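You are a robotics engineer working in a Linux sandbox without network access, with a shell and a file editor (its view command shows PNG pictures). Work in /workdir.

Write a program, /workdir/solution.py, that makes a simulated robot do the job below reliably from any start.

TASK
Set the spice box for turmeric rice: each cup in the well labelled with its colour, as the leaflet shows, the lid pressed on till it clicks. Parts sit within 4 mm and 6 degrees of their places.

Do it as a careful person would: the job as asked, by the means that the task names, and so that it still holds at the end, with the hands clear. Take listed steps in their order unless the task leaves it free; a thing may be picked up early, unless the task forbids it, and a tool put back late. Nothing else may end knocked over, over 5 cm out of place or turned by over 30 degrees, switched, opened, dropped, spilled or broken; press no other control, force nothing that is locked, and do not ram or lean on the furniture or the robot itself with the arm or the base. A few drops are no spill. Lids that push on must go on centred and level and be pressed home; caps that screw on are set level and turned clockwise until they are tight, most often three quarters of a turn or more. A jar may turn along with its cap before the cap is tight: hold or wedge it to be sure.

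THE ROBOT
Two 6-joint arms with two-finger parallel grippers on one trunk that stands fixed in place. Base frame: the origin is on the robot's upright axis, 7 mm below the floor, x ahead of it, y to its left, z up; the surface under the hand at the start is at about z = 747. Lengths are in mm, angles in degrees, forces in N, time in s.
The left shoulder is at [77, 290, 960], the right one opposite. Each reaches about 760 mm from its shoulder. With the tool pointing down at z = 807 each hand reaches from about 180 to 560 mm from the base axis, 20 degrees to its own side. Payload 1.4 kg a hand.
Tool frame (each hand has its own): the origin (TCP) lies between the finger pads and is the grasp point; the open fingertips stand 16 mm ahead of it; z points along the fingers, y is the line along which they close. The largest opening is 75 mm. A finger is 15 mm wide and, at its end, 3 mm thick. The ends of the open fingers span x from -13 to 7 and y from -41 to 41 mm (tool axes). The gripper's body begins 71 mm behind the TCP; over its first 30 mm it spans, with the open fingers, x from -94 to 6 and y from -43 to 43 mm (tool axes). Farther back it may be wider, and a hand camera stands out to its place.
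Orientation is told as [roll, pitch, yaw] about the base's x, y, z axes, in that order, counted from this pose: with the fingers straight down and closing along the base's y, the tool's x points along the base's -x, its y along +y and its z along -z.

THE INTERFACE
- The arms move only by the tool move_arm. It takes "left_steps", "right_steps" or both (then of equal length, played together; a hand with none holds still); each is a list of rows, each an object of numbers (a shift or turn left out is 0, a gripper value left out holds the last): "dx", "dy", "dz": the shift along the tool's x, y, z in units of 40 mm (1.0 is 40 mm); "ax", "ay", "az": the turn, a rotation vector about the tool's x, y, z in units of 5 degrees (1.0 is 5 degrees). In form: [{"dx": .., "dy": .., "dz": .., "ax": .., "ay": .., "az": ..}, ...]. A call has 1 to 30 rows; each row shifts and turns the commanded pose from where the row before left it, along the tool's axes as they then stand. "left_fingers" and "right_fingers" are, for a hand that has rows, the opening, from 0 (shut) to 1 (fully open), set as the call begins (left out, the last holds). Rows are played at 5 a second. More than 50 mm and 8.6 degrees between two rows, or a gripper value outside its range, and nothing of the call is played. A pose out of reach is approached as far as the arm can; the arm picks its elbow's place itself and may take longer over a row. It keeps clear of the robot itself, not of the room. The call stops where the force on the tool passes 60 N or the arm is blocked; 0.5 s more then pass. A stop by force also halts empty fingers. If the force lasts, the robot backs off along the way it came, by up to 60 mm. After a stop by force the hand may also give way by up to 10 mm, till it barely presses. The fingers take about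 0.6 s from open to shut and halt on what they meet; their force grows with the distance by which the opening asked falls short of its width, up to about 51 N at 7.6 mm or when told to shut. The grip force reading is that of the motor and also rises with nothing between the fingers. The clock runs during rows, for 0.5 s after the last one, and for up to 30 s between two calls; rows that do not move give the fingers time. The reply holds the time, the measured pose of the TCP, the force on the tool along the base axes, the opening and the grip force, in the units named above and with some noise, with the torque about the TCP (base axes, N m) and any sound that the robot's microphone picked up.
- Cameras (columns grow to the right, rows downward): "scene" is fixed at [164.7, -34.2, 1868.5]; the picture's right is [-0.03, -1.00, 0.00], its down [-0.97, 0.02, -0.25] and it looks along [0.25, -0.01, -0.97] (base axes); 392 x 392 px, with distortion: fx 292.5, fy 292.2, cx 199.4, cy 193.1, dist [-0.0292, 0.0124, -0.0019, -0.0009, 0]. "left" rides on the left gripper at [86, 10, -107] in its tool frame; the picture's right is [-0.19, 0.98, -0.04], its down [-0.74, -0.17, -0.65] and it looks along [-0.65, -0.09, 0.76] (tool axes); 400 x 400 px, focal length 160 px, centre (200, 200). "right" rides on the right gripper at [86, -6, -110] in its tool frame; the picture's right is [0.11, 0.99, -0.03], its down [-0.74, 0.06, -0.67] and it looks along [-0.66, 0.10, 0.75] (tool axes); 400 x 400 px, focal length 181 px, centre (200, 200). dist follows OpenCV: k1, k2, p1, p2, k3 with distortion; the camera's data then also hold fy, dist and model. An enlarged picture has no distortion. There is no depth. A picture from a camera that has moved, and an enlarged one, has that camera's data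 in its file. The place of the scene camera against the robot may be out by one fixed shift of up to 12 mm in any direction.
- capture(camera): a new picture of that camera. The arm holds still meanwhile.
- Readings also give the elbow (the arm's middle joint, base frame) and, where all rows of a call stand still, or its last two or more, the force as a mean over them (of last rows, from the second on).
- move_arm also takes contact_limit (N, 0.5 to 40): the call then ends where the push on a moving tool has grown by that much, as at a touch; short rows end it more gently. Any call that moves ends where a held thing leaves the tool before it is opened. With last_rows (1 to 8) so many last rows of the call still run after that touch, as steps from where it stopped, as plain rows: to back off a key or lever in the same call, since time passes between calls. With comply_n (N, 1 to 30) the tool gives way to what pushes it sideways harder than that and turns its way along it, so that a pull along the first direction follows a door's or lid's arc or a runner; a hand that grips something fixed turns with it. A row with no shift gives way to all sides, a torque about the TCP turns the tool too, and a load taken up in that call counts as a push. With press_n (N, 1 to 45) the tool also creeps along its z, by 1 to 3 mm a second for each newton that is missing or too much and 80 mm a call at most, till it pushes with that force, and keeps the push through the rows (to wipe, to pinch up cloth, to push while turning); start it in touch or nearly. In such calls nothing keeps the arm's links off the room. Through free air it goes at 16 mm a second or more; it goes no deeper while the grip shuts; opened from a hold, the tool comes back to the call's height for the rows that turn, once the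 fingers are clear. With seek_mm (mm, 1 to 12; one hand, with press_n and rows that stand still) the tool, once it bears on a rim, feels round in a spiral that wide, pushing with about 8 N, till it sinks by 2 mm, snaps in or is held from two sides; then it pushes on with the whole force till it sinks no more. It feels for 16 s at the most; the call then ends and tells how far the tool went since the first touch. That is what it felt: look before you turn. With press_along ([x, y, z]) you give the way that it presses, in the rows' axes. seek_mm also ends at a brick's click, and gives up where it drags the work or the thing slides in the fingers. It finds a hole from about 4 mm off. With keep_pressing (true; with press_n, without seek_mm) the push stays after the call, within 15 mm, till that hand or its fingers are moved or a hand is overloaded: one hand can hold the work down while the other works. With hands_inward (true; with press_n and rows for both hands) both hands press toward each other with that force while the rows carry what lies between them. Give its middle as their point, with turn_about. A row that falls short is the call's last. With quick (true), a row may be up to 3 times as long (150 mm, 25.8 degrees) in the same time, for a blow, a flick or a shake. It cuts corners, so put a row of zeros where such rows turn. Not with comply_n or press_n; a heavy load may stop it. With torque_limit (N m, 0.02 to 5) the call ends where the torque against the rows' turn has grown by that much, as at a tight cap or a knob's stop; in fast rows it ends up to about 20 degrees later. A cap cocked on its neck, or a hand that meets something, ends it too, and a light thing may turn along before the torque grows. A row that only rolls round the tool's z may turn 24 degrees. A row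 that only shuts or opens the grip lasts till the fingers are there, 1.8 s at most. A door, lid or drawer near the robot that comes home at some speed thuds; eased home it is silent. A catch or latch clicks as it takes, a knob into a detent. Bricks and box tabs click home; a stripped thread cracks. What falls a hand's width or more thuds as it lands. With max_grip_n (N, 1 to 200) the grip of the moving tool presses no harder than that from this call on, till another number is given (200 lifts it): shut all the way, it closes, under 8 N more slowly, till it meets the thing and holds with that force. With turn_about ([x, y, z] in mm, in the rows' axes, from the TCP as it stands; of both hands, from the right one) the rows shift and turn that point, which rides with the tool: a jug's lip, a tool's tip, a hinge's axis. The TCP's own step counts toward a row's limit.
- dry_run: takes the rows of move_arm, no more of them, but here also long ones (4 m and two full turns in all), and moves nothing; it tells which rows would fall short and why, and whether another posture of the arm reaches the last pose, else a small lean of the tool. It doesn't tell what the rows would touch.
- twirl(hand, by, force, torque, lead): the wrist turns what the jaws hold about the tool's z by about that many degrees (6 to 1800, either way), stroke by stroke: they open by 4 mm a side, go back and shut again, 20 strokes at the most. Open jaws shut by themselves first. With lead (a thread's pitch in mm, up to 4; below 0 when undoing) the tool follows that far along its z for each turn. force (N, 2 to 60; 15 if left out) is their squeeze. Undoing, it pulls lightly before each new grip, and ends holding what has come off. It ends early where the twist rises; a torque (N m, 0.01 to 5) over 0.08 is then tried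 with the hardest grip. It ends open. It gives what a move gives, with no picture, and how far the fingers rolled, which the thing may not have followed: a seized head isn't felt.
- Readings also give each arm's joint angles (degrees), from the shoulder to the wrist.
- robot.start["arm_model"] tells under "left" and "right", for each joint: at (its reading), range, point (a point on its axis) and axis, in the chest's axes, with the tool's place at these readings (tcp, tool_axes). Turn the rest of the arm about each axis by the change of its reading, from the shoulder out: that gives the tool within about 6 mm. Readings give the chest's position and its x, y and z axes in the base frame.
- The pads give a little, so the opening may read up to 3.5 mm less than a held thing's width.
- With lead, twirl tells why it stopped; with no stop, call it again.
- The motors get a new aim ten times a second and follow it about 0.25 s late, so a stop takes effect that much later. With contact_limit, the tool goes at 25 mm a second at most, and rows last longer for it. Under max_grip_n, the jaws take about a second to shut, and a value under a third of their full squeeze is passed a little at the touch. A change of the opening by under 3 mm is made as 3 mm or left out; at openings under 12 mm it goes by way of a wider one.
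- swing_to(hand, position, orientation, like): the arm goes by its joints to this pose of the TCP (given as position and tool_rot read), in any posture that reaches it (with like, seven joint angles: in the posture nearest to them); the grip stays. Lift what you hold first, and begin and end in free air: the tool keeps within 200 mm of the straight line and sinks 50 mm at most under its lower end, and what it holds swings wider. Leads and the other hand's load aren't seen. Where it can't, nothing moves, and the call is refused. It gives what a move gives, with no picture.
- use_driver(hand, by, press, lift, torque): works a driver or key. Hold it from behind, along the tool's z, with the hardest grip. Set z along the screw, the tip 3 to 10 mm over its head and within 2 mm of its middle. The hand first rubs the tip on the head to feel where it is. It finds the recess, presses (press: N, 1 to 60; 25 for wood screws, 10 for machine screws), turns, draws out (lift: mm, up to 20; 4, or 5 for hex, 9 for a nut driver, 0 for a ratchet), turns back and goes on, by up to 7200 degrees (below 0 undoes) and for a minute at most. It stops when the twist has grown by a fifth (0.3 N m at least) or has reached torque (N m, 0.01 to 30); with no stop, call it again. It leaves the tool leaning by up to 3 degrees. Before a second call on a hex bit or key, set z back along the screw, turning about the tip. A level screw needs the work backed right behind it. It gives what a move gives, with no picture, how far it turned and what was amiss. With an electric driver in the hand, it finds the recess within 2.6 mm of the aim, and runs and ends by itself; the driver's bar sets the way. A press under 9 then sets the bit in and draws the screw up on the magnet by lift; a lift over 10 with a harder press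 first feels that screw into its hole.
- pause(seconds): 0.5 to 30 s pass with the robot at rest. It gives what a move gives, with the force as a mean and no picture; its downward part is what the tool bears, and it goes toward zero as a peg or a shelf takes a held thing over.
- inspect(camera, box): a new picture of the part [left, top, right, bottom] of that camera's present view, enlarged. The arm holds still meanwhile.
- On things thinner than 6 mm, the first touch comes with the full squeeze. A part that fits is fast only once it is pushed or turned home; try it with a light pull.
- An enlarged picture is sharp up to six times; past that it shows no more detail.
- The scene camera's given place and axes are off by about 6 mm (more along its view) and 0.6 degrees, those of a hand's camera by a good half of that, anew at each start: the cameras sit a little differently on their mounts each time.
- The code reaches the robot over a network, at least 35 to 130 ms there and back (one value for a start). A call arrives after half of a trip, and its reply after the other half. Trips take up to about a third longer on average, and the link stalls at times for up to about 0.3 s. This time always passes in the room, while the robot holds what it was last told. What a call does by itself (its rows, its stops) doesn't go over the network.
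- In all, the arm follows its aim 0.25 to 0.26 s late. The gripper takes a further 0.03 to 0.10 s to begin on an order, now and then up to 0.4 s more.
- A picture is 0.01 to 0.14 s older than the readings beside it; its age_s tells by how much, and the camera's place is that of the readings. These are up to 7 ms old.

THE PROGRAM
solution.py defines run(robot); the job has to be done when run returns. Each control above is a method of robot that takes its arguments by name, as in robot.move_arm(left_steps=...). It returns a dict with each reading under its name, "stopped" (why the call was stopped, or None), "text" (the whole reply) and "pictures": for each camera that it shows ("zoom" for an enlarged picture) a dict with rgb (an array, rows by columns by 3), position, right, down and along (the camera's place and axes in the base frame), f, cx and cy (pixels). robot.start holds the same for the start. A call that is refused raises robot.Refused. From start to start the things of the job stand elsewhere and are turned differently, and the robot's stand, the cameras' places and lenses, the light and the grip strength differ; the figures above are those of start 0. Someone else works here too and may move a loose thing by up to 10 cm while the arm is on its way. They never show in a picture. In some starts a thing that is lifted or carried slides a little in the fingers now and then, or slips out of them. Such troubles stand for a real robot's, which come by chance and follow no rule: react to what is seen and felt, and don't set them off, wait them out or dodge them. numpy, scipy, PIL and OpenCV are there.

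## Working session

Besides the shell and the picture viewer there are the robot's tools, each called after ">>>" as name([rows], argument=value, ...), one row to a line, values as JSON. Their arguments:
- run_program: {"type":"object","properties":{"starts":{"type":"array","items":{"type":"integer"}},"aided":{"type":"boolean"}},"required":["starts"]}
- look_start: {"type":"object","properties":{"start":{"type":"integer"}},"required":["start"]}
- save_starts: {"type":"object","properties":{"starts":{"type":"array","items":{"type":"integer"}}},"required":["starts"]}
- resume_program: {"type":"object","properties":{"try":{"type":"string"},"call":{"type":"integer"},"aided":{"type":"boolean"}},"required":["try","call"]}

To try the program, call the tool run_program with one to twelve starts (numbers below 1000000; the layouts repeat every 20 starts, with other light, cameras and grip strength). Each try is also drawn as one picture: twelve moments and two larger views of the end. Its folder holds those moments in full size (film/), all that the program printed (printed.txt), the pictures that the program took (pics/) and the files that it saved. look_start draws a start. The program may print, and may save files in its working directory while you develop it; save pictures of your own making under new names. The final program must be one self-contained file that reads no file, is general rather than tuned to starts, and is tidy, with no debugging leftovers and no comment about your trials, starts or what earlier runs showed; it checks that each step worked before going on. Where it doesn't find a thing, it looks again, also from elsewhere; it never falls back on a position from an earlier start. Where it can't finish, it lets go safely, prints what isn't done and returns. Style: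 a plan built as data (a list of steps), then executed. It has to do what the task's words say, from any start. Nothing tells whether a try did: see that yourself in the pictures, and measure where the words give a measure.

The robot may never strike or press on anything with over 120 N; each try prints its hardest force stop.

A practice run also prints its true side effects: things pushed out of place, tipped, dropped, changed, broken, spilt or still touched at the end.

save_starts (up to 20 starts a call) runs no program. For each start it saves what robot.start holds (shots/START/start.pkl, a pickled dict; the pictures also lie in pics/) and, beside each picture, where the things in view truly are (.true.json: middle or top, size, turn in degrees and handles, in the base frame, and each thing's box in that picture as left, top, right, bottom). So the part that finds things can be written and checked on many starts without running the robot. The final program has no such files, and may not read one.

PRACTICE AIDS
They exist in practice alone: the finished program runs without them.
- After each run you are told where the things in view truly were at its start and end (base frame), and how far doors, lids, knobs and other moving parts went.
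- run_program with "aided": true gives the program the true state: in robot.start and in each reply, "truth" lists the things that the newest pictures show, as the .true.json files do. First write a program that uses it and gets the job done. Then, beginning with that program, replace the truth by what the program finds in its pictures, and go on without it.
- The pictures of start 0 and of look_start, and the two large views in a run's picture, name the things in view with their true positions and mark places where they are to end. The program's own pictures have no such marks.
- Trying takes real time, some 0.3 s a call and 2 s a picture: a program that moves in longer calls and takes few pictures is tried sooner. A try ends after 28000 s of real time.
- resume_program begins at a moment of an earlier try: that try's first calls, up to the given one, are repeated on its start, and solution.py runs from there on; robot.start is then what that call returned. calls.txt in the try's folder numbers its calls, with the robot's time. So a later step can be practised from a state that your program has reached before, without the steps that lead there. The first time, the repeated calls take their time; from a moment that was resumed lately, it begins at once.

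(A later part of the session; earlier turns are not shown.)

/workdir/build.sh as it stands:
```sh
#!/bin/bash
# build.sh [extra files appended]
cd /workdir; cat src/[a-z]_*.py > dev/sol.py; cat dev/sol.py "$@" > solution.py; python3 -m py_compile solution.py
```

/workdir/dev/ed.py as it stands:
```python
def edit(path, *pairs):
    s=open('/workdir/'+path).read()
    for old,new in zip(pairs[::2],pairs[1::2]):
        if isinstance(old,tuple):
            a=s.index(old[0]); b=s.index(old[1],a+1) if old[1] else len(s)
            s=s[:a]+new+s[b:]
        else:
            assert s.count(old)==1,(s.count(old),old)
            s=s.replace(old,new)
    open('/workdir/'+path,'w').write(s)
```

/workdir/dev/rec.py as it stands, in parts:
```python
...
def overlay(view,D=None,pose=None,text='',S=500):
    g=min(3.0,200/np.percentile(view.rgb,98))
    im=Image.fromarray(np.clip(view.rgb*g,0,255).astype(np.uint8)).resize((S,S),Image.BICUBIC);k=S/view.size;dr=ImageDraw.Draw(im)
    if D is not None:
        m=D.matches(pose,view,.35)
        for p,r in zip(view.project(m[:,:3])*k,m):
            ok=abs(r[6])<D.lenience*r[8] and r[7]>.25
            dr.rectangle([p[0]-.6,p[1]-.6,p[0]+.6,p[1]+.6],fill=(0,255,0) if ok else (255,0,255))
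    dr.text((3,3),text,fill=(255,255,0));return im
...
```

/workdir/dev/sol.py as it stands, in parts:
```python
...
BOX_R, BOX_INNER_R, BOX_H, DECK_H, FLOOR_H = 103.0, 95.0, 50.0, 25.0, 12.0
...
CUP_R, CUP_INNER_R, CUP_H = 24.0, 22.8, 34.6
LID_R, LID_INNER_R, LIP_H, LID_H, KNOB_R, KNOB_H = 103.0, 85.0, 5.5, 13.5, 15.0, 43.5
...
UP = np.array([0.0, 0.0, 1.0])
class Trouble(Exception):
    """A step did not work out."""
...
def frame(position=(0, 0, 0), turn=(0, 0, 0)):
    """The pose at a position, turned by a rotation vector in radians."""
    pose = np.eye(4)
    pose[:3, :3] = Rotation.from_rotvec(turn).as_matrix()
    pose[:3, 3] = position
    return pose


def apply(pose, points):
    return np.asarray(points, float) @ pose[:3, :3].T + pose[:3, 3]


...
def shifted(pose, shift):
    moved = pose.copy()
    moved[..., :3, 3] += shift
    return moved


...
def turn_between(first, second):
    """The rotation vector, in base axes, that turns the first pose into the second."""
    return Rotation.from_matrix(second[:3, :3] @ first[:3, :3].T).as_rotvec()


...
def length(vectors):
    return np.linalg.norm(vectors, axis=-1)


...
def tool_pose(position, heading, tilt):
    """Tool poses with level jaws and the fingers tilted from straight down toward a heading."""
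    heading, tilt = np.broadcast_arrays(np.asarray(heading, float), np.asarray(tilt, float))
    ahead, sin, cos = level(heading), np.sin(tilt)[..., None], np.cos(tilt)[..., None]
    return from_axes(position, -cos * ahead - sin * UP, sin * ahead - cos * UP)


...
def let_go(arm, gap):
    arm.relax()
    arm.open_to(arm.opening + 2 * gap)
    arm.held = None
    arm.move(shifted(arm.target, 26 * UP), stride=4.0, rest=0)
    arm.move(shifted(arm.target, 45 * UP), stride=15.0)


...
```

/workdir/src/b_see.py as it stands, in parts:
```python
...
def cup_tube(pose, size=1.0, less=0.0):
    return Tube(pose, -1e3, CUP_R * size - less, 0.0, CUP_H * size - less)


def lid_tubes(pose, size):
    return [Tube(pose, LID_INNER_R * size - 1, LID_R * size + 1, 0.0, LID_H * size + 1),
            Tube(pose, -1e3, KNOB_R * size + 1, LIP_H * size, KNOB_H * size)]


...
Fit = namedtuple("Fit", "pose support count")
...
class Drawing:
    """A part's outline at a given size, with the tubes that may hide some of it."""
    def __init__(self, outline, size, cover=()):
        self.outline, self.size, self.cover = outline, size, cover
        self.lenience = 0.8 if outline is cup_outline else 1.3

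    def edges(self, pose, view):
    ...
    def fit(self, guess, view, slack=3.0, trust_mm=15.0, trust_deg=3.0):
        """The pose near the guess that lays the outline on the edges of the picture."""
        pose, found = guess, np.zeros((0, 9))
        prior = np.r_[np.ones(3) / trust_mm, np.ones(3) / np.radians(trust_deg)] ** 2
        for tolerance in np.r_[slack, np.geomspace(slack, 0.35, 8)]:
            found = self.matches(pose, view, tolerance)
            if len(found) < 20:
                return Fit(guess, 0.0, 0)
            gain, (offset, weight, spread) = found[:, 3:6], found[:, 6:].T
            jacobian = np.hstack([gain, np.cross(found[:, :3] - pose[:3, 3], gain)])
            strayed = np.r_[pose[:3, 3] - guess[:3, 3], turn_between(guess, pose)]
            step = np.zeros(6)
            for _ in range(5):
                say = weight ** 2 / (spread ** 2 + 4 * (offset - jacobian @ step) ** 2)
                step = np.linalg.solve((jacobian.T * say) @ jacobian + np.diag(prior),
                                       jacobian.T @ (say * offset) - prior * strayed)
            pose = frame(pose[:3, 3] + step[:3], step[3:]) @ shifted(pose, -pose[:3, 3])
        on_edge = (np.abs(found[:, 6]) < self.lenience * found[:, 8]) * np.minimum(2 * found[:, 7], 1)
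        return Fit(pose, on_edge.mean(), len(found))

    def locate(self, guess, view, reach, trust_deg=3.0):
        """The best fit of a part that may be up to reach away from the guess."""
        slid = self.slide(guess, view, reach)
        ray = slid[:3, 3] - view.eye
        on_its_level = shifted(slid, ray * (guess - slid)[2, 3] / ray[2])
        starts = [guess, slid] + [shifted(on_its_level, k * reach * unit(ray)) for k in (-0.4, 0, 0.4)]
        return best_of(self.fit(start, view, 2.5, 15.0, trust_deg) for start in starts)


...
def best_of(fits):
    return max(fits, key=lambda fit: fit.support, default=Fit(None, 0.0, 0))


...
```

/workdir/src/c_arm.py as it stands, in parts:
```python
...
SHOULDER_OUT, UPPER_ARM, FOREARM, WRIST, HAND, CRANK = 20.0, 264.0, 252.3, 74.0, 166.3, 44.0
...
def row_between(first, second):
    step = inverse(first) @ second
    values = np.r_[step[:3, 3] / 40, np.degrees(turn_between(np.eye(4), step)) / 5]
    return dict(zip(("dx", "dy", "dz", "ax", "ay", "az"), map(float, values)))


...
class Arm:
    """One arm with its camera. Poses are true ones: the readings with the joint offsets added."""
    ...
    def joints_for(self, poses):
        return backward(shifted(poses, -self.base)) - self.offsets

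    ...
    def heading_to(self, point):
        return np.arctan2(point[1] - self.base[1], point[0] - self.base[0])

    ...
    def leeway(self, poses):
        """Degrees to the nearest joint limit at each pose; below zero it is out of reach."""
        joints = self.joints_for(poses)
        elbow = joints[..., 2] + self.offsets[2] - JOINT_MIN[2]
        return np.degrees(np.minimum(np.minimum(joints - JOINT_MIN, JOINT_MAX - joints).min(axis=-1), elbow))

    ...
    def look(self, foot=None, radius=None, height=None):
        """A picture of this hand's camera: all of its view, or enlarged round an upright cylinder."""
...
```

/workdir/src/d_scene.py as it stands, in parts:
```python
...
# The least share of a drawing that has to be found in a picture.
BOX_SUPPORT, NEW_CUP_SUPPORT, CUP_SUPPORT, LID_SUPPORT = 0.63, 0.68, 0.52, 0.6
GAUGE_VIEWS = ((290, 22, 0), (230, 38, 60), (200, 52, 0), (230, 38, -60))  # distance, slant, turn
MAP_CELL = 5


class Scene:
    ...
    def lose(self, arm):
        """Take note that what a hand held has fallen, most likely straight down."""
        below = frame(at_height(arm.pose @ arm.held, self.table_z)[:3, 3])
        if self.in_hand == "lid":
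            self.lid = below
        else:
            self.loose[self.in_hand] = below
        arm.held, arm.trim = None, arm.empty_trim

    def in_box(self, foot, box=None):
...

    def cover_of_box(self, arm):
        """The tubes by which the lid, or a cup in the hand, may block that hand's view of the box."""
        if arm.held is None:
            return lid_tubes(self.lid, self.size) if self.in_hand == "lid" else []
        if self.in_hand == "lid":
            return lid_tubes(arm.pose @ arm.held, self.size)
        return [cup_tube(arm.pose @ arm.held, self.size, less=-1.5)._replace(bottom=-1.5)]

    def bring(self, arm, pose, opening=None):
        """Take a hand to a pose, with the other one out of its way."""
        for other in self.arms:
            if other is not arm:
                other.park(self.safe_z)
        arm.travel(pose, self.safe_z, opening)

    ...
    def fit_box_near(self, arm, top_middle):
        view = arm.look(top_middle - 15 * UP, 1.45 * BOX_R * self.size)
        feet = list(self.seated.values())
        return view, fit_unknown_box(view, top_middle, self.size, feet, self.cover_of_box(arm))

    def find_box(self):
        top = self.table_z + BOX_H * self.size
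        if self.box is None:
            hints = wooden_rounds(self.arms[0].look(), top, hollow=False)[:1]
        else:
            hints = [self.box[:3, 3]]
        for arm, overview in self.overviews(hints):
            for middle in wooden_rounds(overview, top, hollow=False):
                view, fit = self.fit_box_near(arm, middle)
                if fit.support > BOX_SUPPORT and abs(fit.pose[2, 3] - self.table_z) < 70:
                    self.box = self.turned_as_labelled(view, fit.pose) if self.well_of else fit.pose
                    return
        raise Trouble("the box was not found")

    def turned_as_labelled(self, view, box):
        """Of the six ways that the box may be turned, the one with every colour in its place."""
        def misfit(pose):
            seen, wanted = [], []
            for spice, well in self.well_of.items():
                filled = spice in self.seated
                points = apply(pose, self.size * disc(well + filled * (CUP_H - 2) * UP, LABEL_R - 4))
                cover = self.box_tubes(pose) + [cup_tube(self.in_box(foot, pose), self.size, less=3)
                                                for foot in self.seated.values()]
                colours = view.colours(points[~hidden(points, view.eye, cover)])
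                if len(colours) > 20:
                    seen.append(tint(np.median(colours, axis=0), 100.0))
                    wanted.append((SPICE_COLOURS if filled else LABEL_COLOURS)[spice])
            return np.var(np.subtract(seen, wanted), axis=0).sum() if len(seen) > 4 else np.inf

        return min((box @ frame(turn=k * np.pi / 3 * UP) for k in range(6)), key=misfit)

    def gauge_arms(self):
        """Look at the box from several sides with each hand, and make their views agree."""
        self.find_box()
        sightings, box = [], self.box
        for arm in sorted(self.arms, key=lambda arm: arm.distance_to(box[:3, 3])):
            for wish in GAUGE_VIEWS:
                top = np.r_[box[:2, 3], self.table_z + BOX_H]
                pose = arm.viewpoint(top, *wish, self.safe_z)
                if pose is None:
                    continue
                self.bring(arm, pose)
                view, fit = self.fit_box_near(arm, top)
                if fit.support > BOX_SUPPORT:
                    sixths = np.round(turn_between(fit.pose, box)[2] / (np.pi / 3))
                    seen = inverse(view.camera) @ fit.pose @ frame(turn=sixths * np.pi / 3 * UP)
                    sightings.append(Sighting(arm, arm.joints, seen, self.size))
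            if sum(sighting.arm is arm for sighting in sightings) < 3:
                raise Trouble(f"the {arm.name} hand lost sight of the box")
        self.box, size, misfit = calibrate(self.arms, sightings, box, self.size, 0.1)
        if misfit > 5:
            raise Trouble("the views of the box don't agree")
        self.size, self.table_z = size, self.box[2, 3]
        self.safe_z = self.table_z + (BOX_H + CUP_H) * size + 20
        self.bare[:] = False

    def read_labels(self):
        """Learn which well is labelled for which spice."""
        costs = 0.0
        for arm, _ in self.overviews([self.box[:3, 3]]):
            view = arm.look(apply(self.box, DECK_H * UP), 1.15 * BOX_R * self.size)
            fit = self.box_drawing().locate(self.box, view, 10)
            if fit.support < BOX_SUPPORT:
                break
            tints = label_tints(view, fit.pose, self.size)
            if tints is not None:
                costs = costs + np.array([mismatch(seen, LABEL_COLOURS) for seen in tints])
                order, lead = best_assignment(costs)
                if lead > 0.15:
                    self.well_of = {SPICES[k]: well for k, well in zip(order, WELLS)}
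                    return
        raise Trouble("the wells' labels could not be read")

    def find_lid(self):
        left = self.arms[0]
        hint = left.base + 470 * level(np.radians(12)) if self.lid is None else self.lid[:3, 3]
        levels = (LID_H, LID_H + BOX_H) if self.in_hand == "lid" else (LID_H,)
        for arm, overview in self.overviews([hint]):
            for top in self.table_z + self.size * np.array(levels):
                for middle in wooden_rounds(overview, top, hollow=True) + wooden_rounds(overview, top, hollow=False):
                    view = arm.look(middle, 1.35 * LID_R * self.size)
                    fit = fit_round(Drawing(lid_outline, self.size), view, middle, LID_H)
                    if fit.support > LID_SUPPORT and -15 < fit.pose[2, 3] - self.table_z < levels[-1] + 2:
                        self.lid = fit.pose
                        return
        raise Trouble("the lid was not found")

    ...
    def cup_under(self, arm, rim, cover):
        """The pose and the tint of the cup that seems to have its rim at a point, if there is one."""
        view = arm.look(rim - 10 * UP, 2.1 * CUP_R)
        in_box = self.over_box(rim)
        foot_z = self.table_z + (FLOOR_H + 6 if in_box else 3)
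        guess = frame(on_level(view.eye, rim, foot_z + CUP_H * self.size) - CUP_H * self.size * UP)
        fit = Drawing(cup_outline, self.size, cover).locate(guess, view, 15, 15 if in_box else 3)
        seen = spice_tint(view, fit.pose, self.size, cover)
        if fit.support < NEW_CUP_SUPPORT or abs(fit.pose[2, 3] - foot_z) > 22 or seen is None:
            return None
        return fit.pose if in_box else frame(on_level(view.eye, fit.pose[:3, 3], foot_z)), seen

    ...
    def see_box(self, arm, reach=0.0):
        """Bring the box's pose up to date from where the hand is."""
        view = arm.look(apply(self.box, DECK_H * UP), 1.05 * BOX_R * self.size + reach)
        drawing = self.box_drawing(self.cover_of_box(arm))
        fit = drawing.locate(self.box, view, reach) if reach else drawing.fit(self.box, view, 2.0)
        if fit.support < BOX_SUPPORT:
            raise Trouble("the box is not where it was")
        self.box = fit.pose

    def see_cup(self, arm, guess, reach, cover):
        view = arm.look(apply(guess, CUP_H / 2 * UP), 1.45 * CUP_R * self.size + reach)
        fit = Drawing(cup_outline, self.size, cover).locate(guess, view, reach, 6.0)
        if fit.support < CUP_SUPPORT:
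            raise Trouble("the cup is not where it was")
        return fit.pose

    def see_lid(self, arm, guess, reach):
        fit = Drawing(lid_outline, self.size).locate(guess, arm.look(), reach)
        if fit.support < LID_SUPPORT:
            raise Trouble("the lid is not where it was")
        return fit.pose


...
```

View /tmp/m.png

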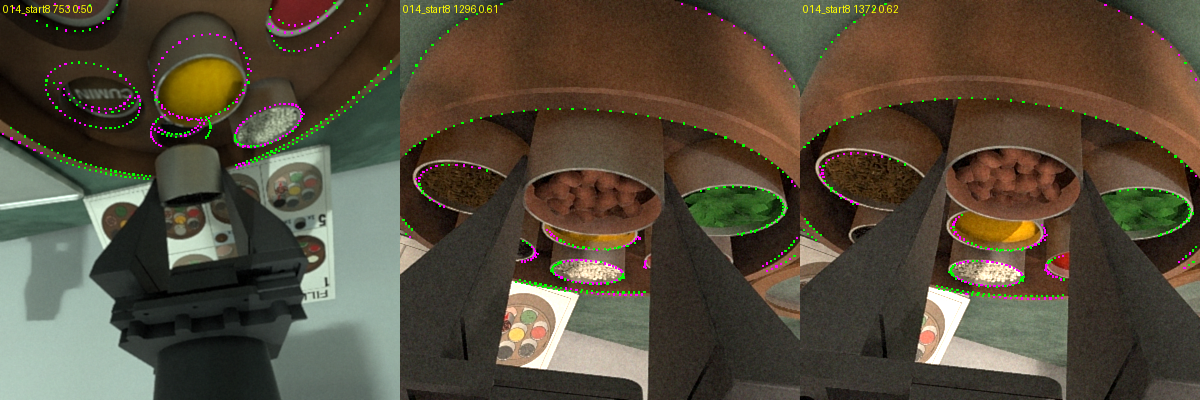

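```bash
cd /workdir/dev && python3 - <<'E'
from ed import edit
edit('src/b_see.py',
'''        self.lenience = 0.8 if outline is cup_outline else 1.3
''','''        self.spare_pixels, self.spare_mm = (0.8, 0.0) if outline is cup_outline else (1.3, 0.9)
''',
'''        on_edge = (np.abs(found[:, 6]) < self.lenience * found[:, 8]) * np.minimum(2 * found[:, 7], 1)
        return Fit(pose, on_edge.mean(), len(found))
''','''        on_edge = np.abs(offset) < np.maximum(self.spare_pixels * spread, self.spare_mm * length(gain))
        return Fit(pose, (on_edge * np.minimum(2 * weight, 1)).mean(), len(found))
''',
'        pose, found = guess, np.zeros((0, 9))\n','        pose = guess\n',
('    def locate','        slid ='),'''    def locate(self, guess, view, reach, trust_deg=3.0, sunk=0):
        """The best fit of a part that may be up to reach away from the guess, or have sunk so far."""
''',
'''        return best_of(self.fit(start, view, 2.5''','''        starts += [shifted(guess, -mm * UP) for mm in range(5, sunk + 1, 5)]
        return best_of(self.fit(start, view, 2.5''')
edit('dev/rec.py','abs(r[6])<D.lenience*r[8]','abs(r[6])<max(D.spare_pixels*r[8],D.spare_mm*length(r[3:6]))')
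edit('src/d_scene.py',
'BOX_SUPPORT, NEW_CUP_SUPPORT, CUP_SUPPORT, LID_SUPPORT = 0.63, 0.68, 0.52, 0.6','NEW_BOX_SUPPORT, BOX_SUPPORT, NEW_CUP_SUPPORT, CUP_SUPPORT, LID_SUPPORT = 0.66, 0.56, 0.68, 0.52, 0.6',
'        arm.held, arm.trim = None, arm.empty_trim\n','        arm.held = None\n',
('    def cover_of_box','    def bring'),'''    def cover_of_box(self, arm):
        """The tubes by which the lid or the loose cups may block a hand's view of the box."""
        poses = dict(self.loose, lid=self.lid)
        if arm.held is not None:
            poses[self.in_hand] = arm.pose @ arm.held
        tubes = [cup_tube(poses[spice], self.size, less=-1.5)._replace(bottom=-1.5) for spice in self.loose]
        return tubes + (lid_tubes(poses["lid"], self.size) if self.in_hand == "lid" else [])

''',
'arm.look(top_middle - 15 * UP, 1.45 * BOX_R * self.size)','arm.look(top_middle - BOX_H * UP, 1.38 * BOX_R * self.size, BOX_H)',
('                if fit.support > BOX_SUPPORT and abs','        raise Trouble("the box was not'),'''                if fit.support > NEW_BOX_SUPPORT and abs(fit.pose[2, 3] - self.table_z) < 70:
                    box = self.turned_as_labelled(view, fit.pose) if self.well_of else fit.pose
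                    if box is not None:
                        self.box = box
                        return
''',
'''        """Of the six ways that the box may be turned, the one with every colour in its place."""
''','''        """Of the six ways that the box may be turned, the one it had, else the one that the colours tell."""
''',
'''        return min((box @ frame(turn=k * np.pi / 3 * UP) for k in range(6)), key=misfit)
''','''        options = [box @ frame(turn=k * np.pi / 3 * UP) for k in range(6)]
        for pose in options:
            if abs(turn_between(self.box, pose)[2]) < np.radians(7):
                return pose
        best = min(options, key=misfit)
        return best if misfit(best) < np.inf else None
''',
'if len(seen) > 4 else','if len(seen) > 5 else',
'''                if fit.support > BOX_SUPPORT:
                    sixths''','''                if fit.support > NEW_BOX_SUPPORT:
                    sixths''',
'(BOX_H + CUP_H) * size + 20','(BOX_H + CUP_H) * size + 24',
'arm.look(apply(self.box, DECK_H * UP), 1.15 * BOX_R * self.size)','arm.look(self.box[:3, 3], 1.1 * BOX_R * self.size, BOX_H)',
'''            if fit.support < BOX_SUPPORT:
                break''','''            if fit.support < NEW_BOX_SUPPORT:
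                break''',
'arm.look(middle, 1.35 * LID_R * self.size)','arm.look(middle - LID_H * UP, 1.35 * LID_R * self.size, LID_H)',
'arm.look(rim - 10 * UP, 2.1 * CUP_R)','arm.look(rim - CUP_H * UP, 2.0 * CUP_R, CUP_H)',
'arm.look(apply(self.box, DECK_H * UP), 1.05 * BOX_R * self.size + reach)','arm.look(self.box[:3, 3], BOX_R * self.size + 4 + reach, BOX_H * self.size)',
'''        if fit.support < BOX_SUPPORT:
            raise Trouble("the box is not where''','''        if fit.support < (NEW_BOX_SUPPORT if reach > 5 else BOX_SUPPORT):
            raise Trouble("the box is not where''',
'''        view = arm.look(apply(guess, CUP_H / 2 * UP), 1.45 * CUP_R * self.size + reach)
        fit = Drawing(cup_outline, self.size, cover).locate(guess, view, reach, 6.0)
''','''        sunk = 0 if arm.held is None else LONGEST_SLIDE
        view = arm.look(guess[:3, 3] - sunk / 2 * UP, 1.15 * CUP_R * self.size + reach, CUP_H + sunk / 2)
        fit = Drawing(cup_outline, self.size, cover).locate(guess, view, reach, 6.0, sunk)
''',
'''        fit = Drawing(lid_outline, self.size).locate(guess, arm.look(), reach)
''','''        sunk = 0 if arm.held is None else LONGEST_SLIDE
        fit = Drawing(lid_outline, self.size).locate(guess, arm.look(), reach, sunk=sunk)
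''',
'MAP_CELL = 5\n','MAP_CELL = 5\nLONGEST_SLIDE = 15  # of a part down between the fingers\n')
E
cat > e9.py <<'E'

def run(robot):
    arm = Arm(robot, "left")
    f = open('log.txt', 'w')
    first = True
    for tilt in (0, 15, 30):
      for turn in (-60, 0, 60):
        for y in (150, 50, -50, -150):
            out = []
            for x in (150, 180, 210, 240, 270, 300, 330):
                p = np.array([x, y, 775.0])
                pose = tool_pose(p, arm.heading_to(p) + np.radians(turn), np.radians(tilt))
                if arm.leeway(pose) < 3:
                    out.append('.'); continue
                r = robot.dry_run(left_steps=[row_between(arm.aim, pose)])
                if first: print(r, file=f); first = False
                hand = pose[:3, 3] - HAND * pose[:3, 2] - CRANK * pose[:3, 0]
                out.append('%s(%d,%d,%d)' % ('B' if 'body' in r['text'] else ('s' if 'short' in r['text'] else 'ok'), hand[0], hand[1], np.degrees(arm.joints_for(pose)[0])))
                if 'body' in r['text']: last = r['text']
            print(tilt, turn, y, *out, file=f)
    print(last, file=f)
E
cd .. && ./build.sh dev/e9.py
```

```text
(no output)
```

>>> run_program(starts=[12], aided=true)

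```text
start 12: the program ran to its end; ended at 22 s after 239 calls; force stops 0; side effects: none; picture: runs/016_start12/film.png
truly, at the start (base frame, mm): spice box middle [445.0, 211.0, 756.0], turned -164.0 degrees; turmeric cup middle [470.0, -134.0, 752.0], turned -171.0 degrees; mustard seed cup middle [604.0, -72.0, 752.0], turned -81.0 degrees; urad dal cup middle [566.0, 61.0, 752.0], turned -101.0 degrees; chilli powder cup middle [496.0, -34.0, 752.0], turned -11.0 degrees; curry leaf cup middle [530.0, -112.0, 752.0], turned 76.0 degrees; peanut cup middle [402.0, -8.0, 752.0], turned -79.0 degrees; cumin cup middle [434.0, -75.0, 752.0], turned -166.0 degrees; spice box lid middle [523.0, 515.0, 753.0], turned 178.0 degrees; napkin middle [488.0, -384.0, 754.0], its own corners [[489.0, -366.0, 732.0], [476.0, -484.0, 739.0], [512.0, -501.0, 732.0], [566.0, -269.0, 732.0]], 30% lying open
truly, at the end (base frame, mm): spice box middle [445.0, 211.0, 756.0], turned -164.0 degrees; turmeric cup middle [470.0, -134.0, 752.0], turned -171.0 degrees; mustard seed cup middle [604.0, -72.0, 752.0], turned -81.0 degrees; urad dal cup middle [566.0, 61.0, 752.0], turned -101.0 degrees; chilli powder cup middle [496.0, -34.0, 752.0], turned -11.0 degrees; curry leaf cup middle [530.0, -112.0, 752.0], turned 76.0 degrees; peanut cup middle [402.0, -8.0, 752.0], turned -79.0 degrees; cumin cup middle [434.0, -75.0, 752.0], turned -166.0 degrees; spice box lid middle [523.0, 515.0, 753.0], turned 178.0 degrees; napkin middle [488.0, -384.0, 754.0], its own corners [[489.0, -366.0, 732.0], [476.0, -484.0, 739.0], [512.0, -501.0, 732.0], [566.0, -269.0, 732.0]], 30% lying open
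```

```bash
cd /workdir && cut -c1-420 runs/016_start12/log.txt | awk 'NR==1 || /B\(|s\(|body/'; grep -B3 -m2 "body" runs/014_start12/log.txt | cut -c1-400
```

```text
{'stopped': None, 'text': "left hand would fall short: row 1 (row 1: the arm would meet the robot's body; short by 108.0 mm and 50.0 degrees; no clear posture reaches the last pose from here)", 'left hand would fall short': "row 1 (row 1: the arm would meet the robot's body; short by 108.0 mm and 50.0 degrees; no clear posture reaches the last pose from here)", 'truth': [{'name': 'spice box', 'centre': [445.0, 211.0,
0 -60 150 B(128,111,-70) B(163,109,-61) B(198,107,-54) ok(232,106,-48) ok(265,106,-43) ok(298,106,-39) ok(330,106,-35)
0 -60 50 B(121,16,-77) B(155,13,-71) B(188,11,-65) B(221,9,-60) ok(254,8,-56) ok(287,7,-52) ok(320,7,-48)
0 -60 -50 B(118,-80,-81) B(151,-83,-76) B(183,-85,-72) B(216,-86,-68) ok(248,-88,-64) ok(281,-89,-60) ok(313,-90,-57)
0 -60 -150 B(116,-179,-83) B(148,-181,-79) B(180,-182,-75) B(212,-184,-72) ok(244,-186,-69) . .
0 0 150 B(172,112,-59) B(207,115,-51) B(241,118,-45) ok(273,121,-39) ok(305,124,-35) ok(337,126,-32) ok(368,128,-29)
0 0 50 B(164,8,-70) B(199,10,-64) B(232,12,-59) ok(265,14,-54) ok(298,16,-49) ok(330,18,-46) ok(362,20,-42)
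0 0 -50 B(160,-92,-75) B(194,-91,-71) B(227,-90,-66) ok(260,-89,-62) ok(292,-87,-59) ok(324,-86,-55) ok(356,-84,-52)
0 0 -150 B(158,-193,-78) B(191,-192,-75) B(223,-191,-71) ok(256,-190,-68) . . .
0 60 150 B(193,150,-48) ok(223,156,-41) ok(252,161,-35) ok(281,165,-31) ok(310,168,-27) ok(338,170,-24) ok(367,172,-22)
0 60 50 B(193,42,-62) ok(223,46,-57) ok(253,50,-52) ok(283,54,-47) ok(313,57,-43) ok(342,60,-40) ok(372,62,-37)
0 60 -50 B(192,-61,-69) B(223,-58,-65) ok(253,-55,-61) ok(283,-52,-57) ok(313,-49,-53) ok(343,-46,-50) ok(373,-44,-47)
0 60 -150 B(191,-164,-74) B(222,-161,-70) ok(253,-158,-67) ok(283,-156,-63) ok(313,-153,-60) . .
15 -60 150 B(150,150,-58) B(180,150,-51) B(210,150,-44) ok(240,150,-39) ok(270,150,-35) ok(300,150,-31) ok(329,150,-28)
15 -60 50 B(150,50,-70) B(180,50,-64) B(210,50,-58) B(240,50,-54) ok(270,50,-49) ok(300,50,-46) ok(330,50,-42)
15 -60 -50 B(150,-49,-75) B(180,-49,-71) B(210,-49,-66) B(240,-49,-62) ok(270,-49,-58) ok(300,-49,-55) ok(330,-49,-52)
15 -60 -150 B(150,-149,-78) B(180,-149,-75) B(210,-149,-71) B(240,-149,-68) ok(270,-149,-64) ok(300,-149,-61) ok(330,-149,-59)
15 0 150 B(149,150,-59) B(179,150,-51) B(209,150,-45) B(239,150,-39) ok(269,150,-35) ok(299,150,-32) ok(329,150,-29)
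15 0 50 B(149,50,-70) B(179,50,-64) B(209,50,-59) ok(239,50,-54) ok(269,50,-49) ok(299,50,-46) ok(329,50,-42)
15 0 -50 B(149,-49,-75) B(179,-49,-71) B(209,-49,-66) ok(239,-49,-62) ok(269,-49,-59) ok(299,-49,-55) ok(329,-49,-52)
15 0 -150 B(149,-149,-78) B(179,-149,-75) B(209,-149,-71) ok(239,-149,-68) ok(269,-149,-64) ok(299,-149,-61) ok(329,-149,-59)
15 60 150 B(149,149,-59) B(179,149,-51) B(209,149,-45) B(239,149,-39) B(269,149,-35) ok(299,149,-32) ok(329,149,-29)
15 60 50 B(149,50,-70) B(179,50,-64) B(209,49,-59) B(239,49,-54) B(269,49,-50) ok(299,49,-46) ok(329,49,-42)
15 60 -50 B(149,-49,-75) B(179,-49,-71) B(209,-49,-66) B(239,-49,-62) B(269,-50,-59) ok(299,-50,-55) ok(329,-50,-52)
15 60 -150 B(149,-149,-78) B(179,-149,-75) B(209,-149,-71) B(239,-149,-68) B(269,-149,-65) ok(299,-149,-61) ok(329,-150,-59)
30 -60 150 . B(196,191,-38) B(221,193,-33) ok(247,194,-29) ok(274,194,-26) ok(301,195,-23) ok(329,195,-21)
30 -60 50 B(179,84,-61) B(205,87,-55) B(231,89,-50) ok(258,91,-46) ok(285,92,-42) ok(312,93,-39) ok(339,93,-36)
30 -60 -50 B(182,-18,-69) B(209,-16,-64) B(236,-13,-60) ok(264,-12,-56) ok(291,-10,-53) ok(319,-9,-50) ok(347,-8,-47)
30 -60 -150 B(183,-120,-73) B(211,-118,-70) B(239,-116,-66) ok(267,-114,-63) ok(295,-113,-60) ok(323,-111,-57) ok(351,-110,-54)
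30 0 150 . . . . B(233,176,-35) ok(261,173,-32) ok(290,171,-29)
30 0 50 B(134,92,-70) B(160,90,-64) B(186,88,-59) B(213,86,-54) ok(241,84,-49) ok(268,82,-46) ok(296,80,-42)
30 0 -50 B(138,-6,-75) B(165,-7,-71) B(192,-8,-66) ok(219,-9,-62) ok(246,-11,-59) ok(274,-12,-55) ok(302,-14,-52)
30 0 -150 B(141,-105,-78) B(168,-106,-75) B(195,-107,-71) ok(223,-108,-68) ok(250,-109,-64) ok(278,-110,-61) ok(306,-111,-59)
30 60 150 . B(135,143,-64) B(166,138,-56) B(197,134,-50) B(228,131,-44) B(260,128,-40) ok(291,126,-36)
30 60 50 B(105,57,-79) B(135,53,-73) B(164,49,-67) B(195,45,-62) B(225,42,-57) B(256,39,-53) ok(286,36,-49)
30 60 -50 B(106,-37,-82) B(135,-41,-77) B(165,-44,-73) B(195,-47,-68) B(224,-50,-64) B(255,-53,-61) ok(285,-55,-57)
30 60 -150 B(107,-135,-83) B(136,-138,-80) B(165,-140,-76) B(195,-143,-73) B(225,-146,-69) B(254,-148,-66) ok(284,-150,-63)
left hand would fall short: row 1 (row 1: the arm would meet the robot's body; short by 61.0 mm and 4.0 degrees; no clear posture reaches the last pose from here; it does with the tool turned by [-9.0, 11.0, -5.0] degrees about the base axes)
[116] >> place_cup .
[116] >> take . turmeric (left, 17.00, 0.21) -1.17 [ 238.7 -121.2  734.1] . 34.55 47.94 59.94 25
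[120]    see_cup cup sup 1.00/185 at [ 235.  -119.3  734.8] lean 1.0
[121]    REPLY move_arm None ["left hand out of reach, approached as far as the arm can: row 4 (row 4: the arm would meet the robot's body; short by 4.0 mm and 0.0 degrees)"]
--
[161] >> place_cup .
[161] >> take . turmeric (left, 17.00, 0.21) -1.16 [ 243.6 -120.9  734.1] . 34.55 47.94 59.94 25
[165]    see_cup cup sup 0.99/185 at [ 234.8 -119.5  734.6] lean 0.9
[166]    REPLY move_arm None ["left hand out of reach, approached as far as the arm can: row 3 (row 3: the arm would meet the robot's body; short by 4.0 mm and 0.0 degrees)"]
```

```bash
cd /workdir && ls runs/016_start12 runs/016_start12/film | head -30; python3 -c "
from PIL import Image
import glob
im=Image.open('runs/016_start12/film.png');print(im.size);w,h=im.size
im.crop((0,int(h*.55),w,h)).resize((900,int(900*h*.45/w))).save('/tmp/m.png')"
```

```text
runs/016_start12:
calls.txt
film
film.png
log.txt
pics
printed.txt
solution.py

runs/016_start12/film:
00_0s.png
01_0s.png
02_5s.png
03_5s.png
04_10s.png
05_10s.png
06_15s.png
07_15s.png
08_20s.png
09_20s.png
10_22s.png
11_22s.png
(1280, 1000)
```

View /tmp/m.png

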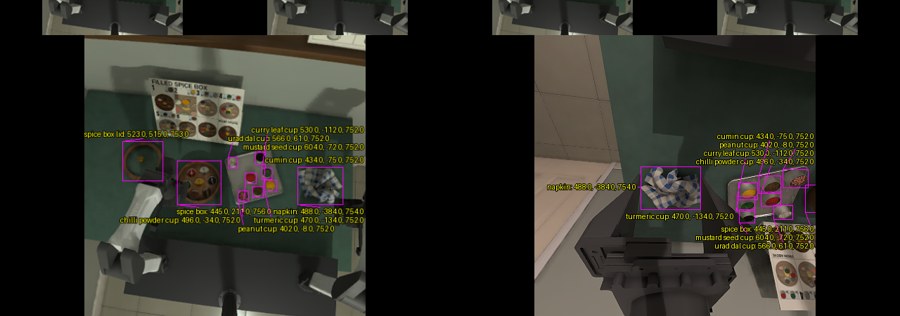

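```bash
cd /workdir && cat > dev/e9.py <<'E'

def run(robot):
    arm = Arm(robot, "left")
    f = open('log.txt', 'w')
    np.set_printoptions(suppress=True, precision=0)
    for tilt, head in ((0, 0), (8, 0), (15, 0), (30, 0), (15, -40), (0, -90), (20, -90), (0, -120), (0, -60)):
        out = []
        for z in (760, 775, 790, 810, 850, 890):
            lo, hi = 120, 340
            for _ in range(6):
                x = (lo + hi) / 2
                pose = tool_pose(np.array([x, 0, z]), np.radians(head), np.radians(tilt))
                r = robot.dry_run(left_steps=[row_between(arm.aim, pose)])
                if 'no clear' in r['text']: lo = x
                else: hi = x
            pose[0, 3] = hi
            out.append('%d:%d%s' % (z, hi, apply(pose, arm.mount[:3, 3])[::2]))
        print(tilt, head, *out, file=f)
    print(arm.base, file=f)
E
./build.sh dev/e9.py
```

```text
(no output)
```

>>> run_program(starts=[12], aided=true)

```text
start 12: the program ran to its end; ended at 29 s after 324 calls; force stops 0; side effects: none; picture: runs/017_start12/film.png
truly, at the start (base frame, mm): spice box middle [445.0, 211.0, 756.0], turned -164.0 degrees; turmeric cup middle [470.0, -134.0, 752.0], turned -171.0 degrees; mustard seed cup middle [604.0, -72.0, 752.0], turned -81.0 degrees; urad dal cup middle [566.0, 61.0, 752.0], turned -101.0 degrees; chilli powder cup middle [496.0, -34.0, 752.0], turned -11.0 degrees; curry leaf cup middle [530.0, -112.0, 752.0], turned 76.0 degrees; peanut cup middle [402.0, -8.0, 752.0], turned -79.0 degrees; cumin cup middle [434.0, -75.0, 752.0], turned -166.0 degrees; spice box lid middle [523.0, 515.0, 753.0], turned 178.0 degrees; napkin middle [488.0, -384.0, 754.0], its own corners [[489.0, -366.0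, 732.0], [476.0, -484.0, 739.0], [512.0, -501.0, 732.0], [566.0, -269.0, 732.0]], 30% lying open
truly, at the end (base frame, mm): spice box middle [445.0, 211.0, 756.0], turned -164.0 degrees; turmeric cup middle [470.0, -134.0, 752.0], turned -171.0 degrees; mustard seed cup middle [604.0, -72.0, 752.0], turned -81.0 degrees; urad dal cup middle [566.0, 61.0, 752.0], turned -101.0 degrees; chilli powder cup middle [496.0, -34.0, 752.0], turned -11.0 degrees; curry leaf cup middle [530.0, -112.0, 752.0], turned 76.0 degrees; peanut cup middle [402.0, -8.0, 752.0], turned -79.0 degrees; cumin cup middle [434.0, -75.0, 752.0], turned -166.0 degrees; spice box lid middle [523.0, 515.0, 753.0], turned 178.0 degrees; napkin middle [488.0, -384.0, 754.0], its own corners [[489.0, -366.0, 732.0], [476.0, -484.0, 739.0], [512.0, -501.0, 732.0], [566.0, -269.0, 732.0]], 30% lying open
```

```bash
cd /workdir && cat runs/017_start12/log.txt
```

```text
0 0 760:171[ 88. 871.] 775:171[ 88. 886.] 790:171[ 88. 901.] 810:171[ 88. 921.] 850:171[ 88. 961.] 890:123[  39. 1001.]
8 0 760:274[176. 858.] 775:181[ 83. 873.] 790:181[ 83. 888.] 810:178[ 80. 908.] 850:171[ 73. 948.] 890:123[ 25. 988.]
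15 0 760:295[185. 845.] 775:285[175. 860.] 790:188[ 79. 875.] 810:185[ 75. 895.] 850:175[ 65. 935.] 890:123[ 14. 975.]
30 0 760:315[188. 814.] 775:315[188. 829.] 790:315[188. 844.] 810:298[171. 864.] 850:178[ 50. 904.] 890:133[  6. 944.]
15 -40 760:264[187. 845.] 775:257[180. 860.] 790:223[145. 875.] 810:219[142. 895.] 850:199[121. 935.] 890:123[ 46. 975.]
0 -90 760:226[236. 871.] 775:226[236. 886.] 790:226[236. 901.] 810:223[233. 921.] 850:209[219. 961.] 890:123[ 133. 1001.]
20 -90 760:226[236. 835.] 775:226[236. 850.] 790:226[236. 865.] 810:226[236. 885.] 850:209[219. 925.] 890:123[133. 965.]
0 -120 760:264[315. 871.] 775:264[315. 886.] 790:264[315. 901.] 810:250[301. 921.] 850:212[263. 961.] 890:123[ 174. 1001.]
0 -60 760:223[190. 871.] 775:223[190. 886.] 790:223[190. 901.] 810:219[186. 921.] 850:205[172. 961.] 890:123[  90. 1001.]
[ 60. 300. 960.]
```

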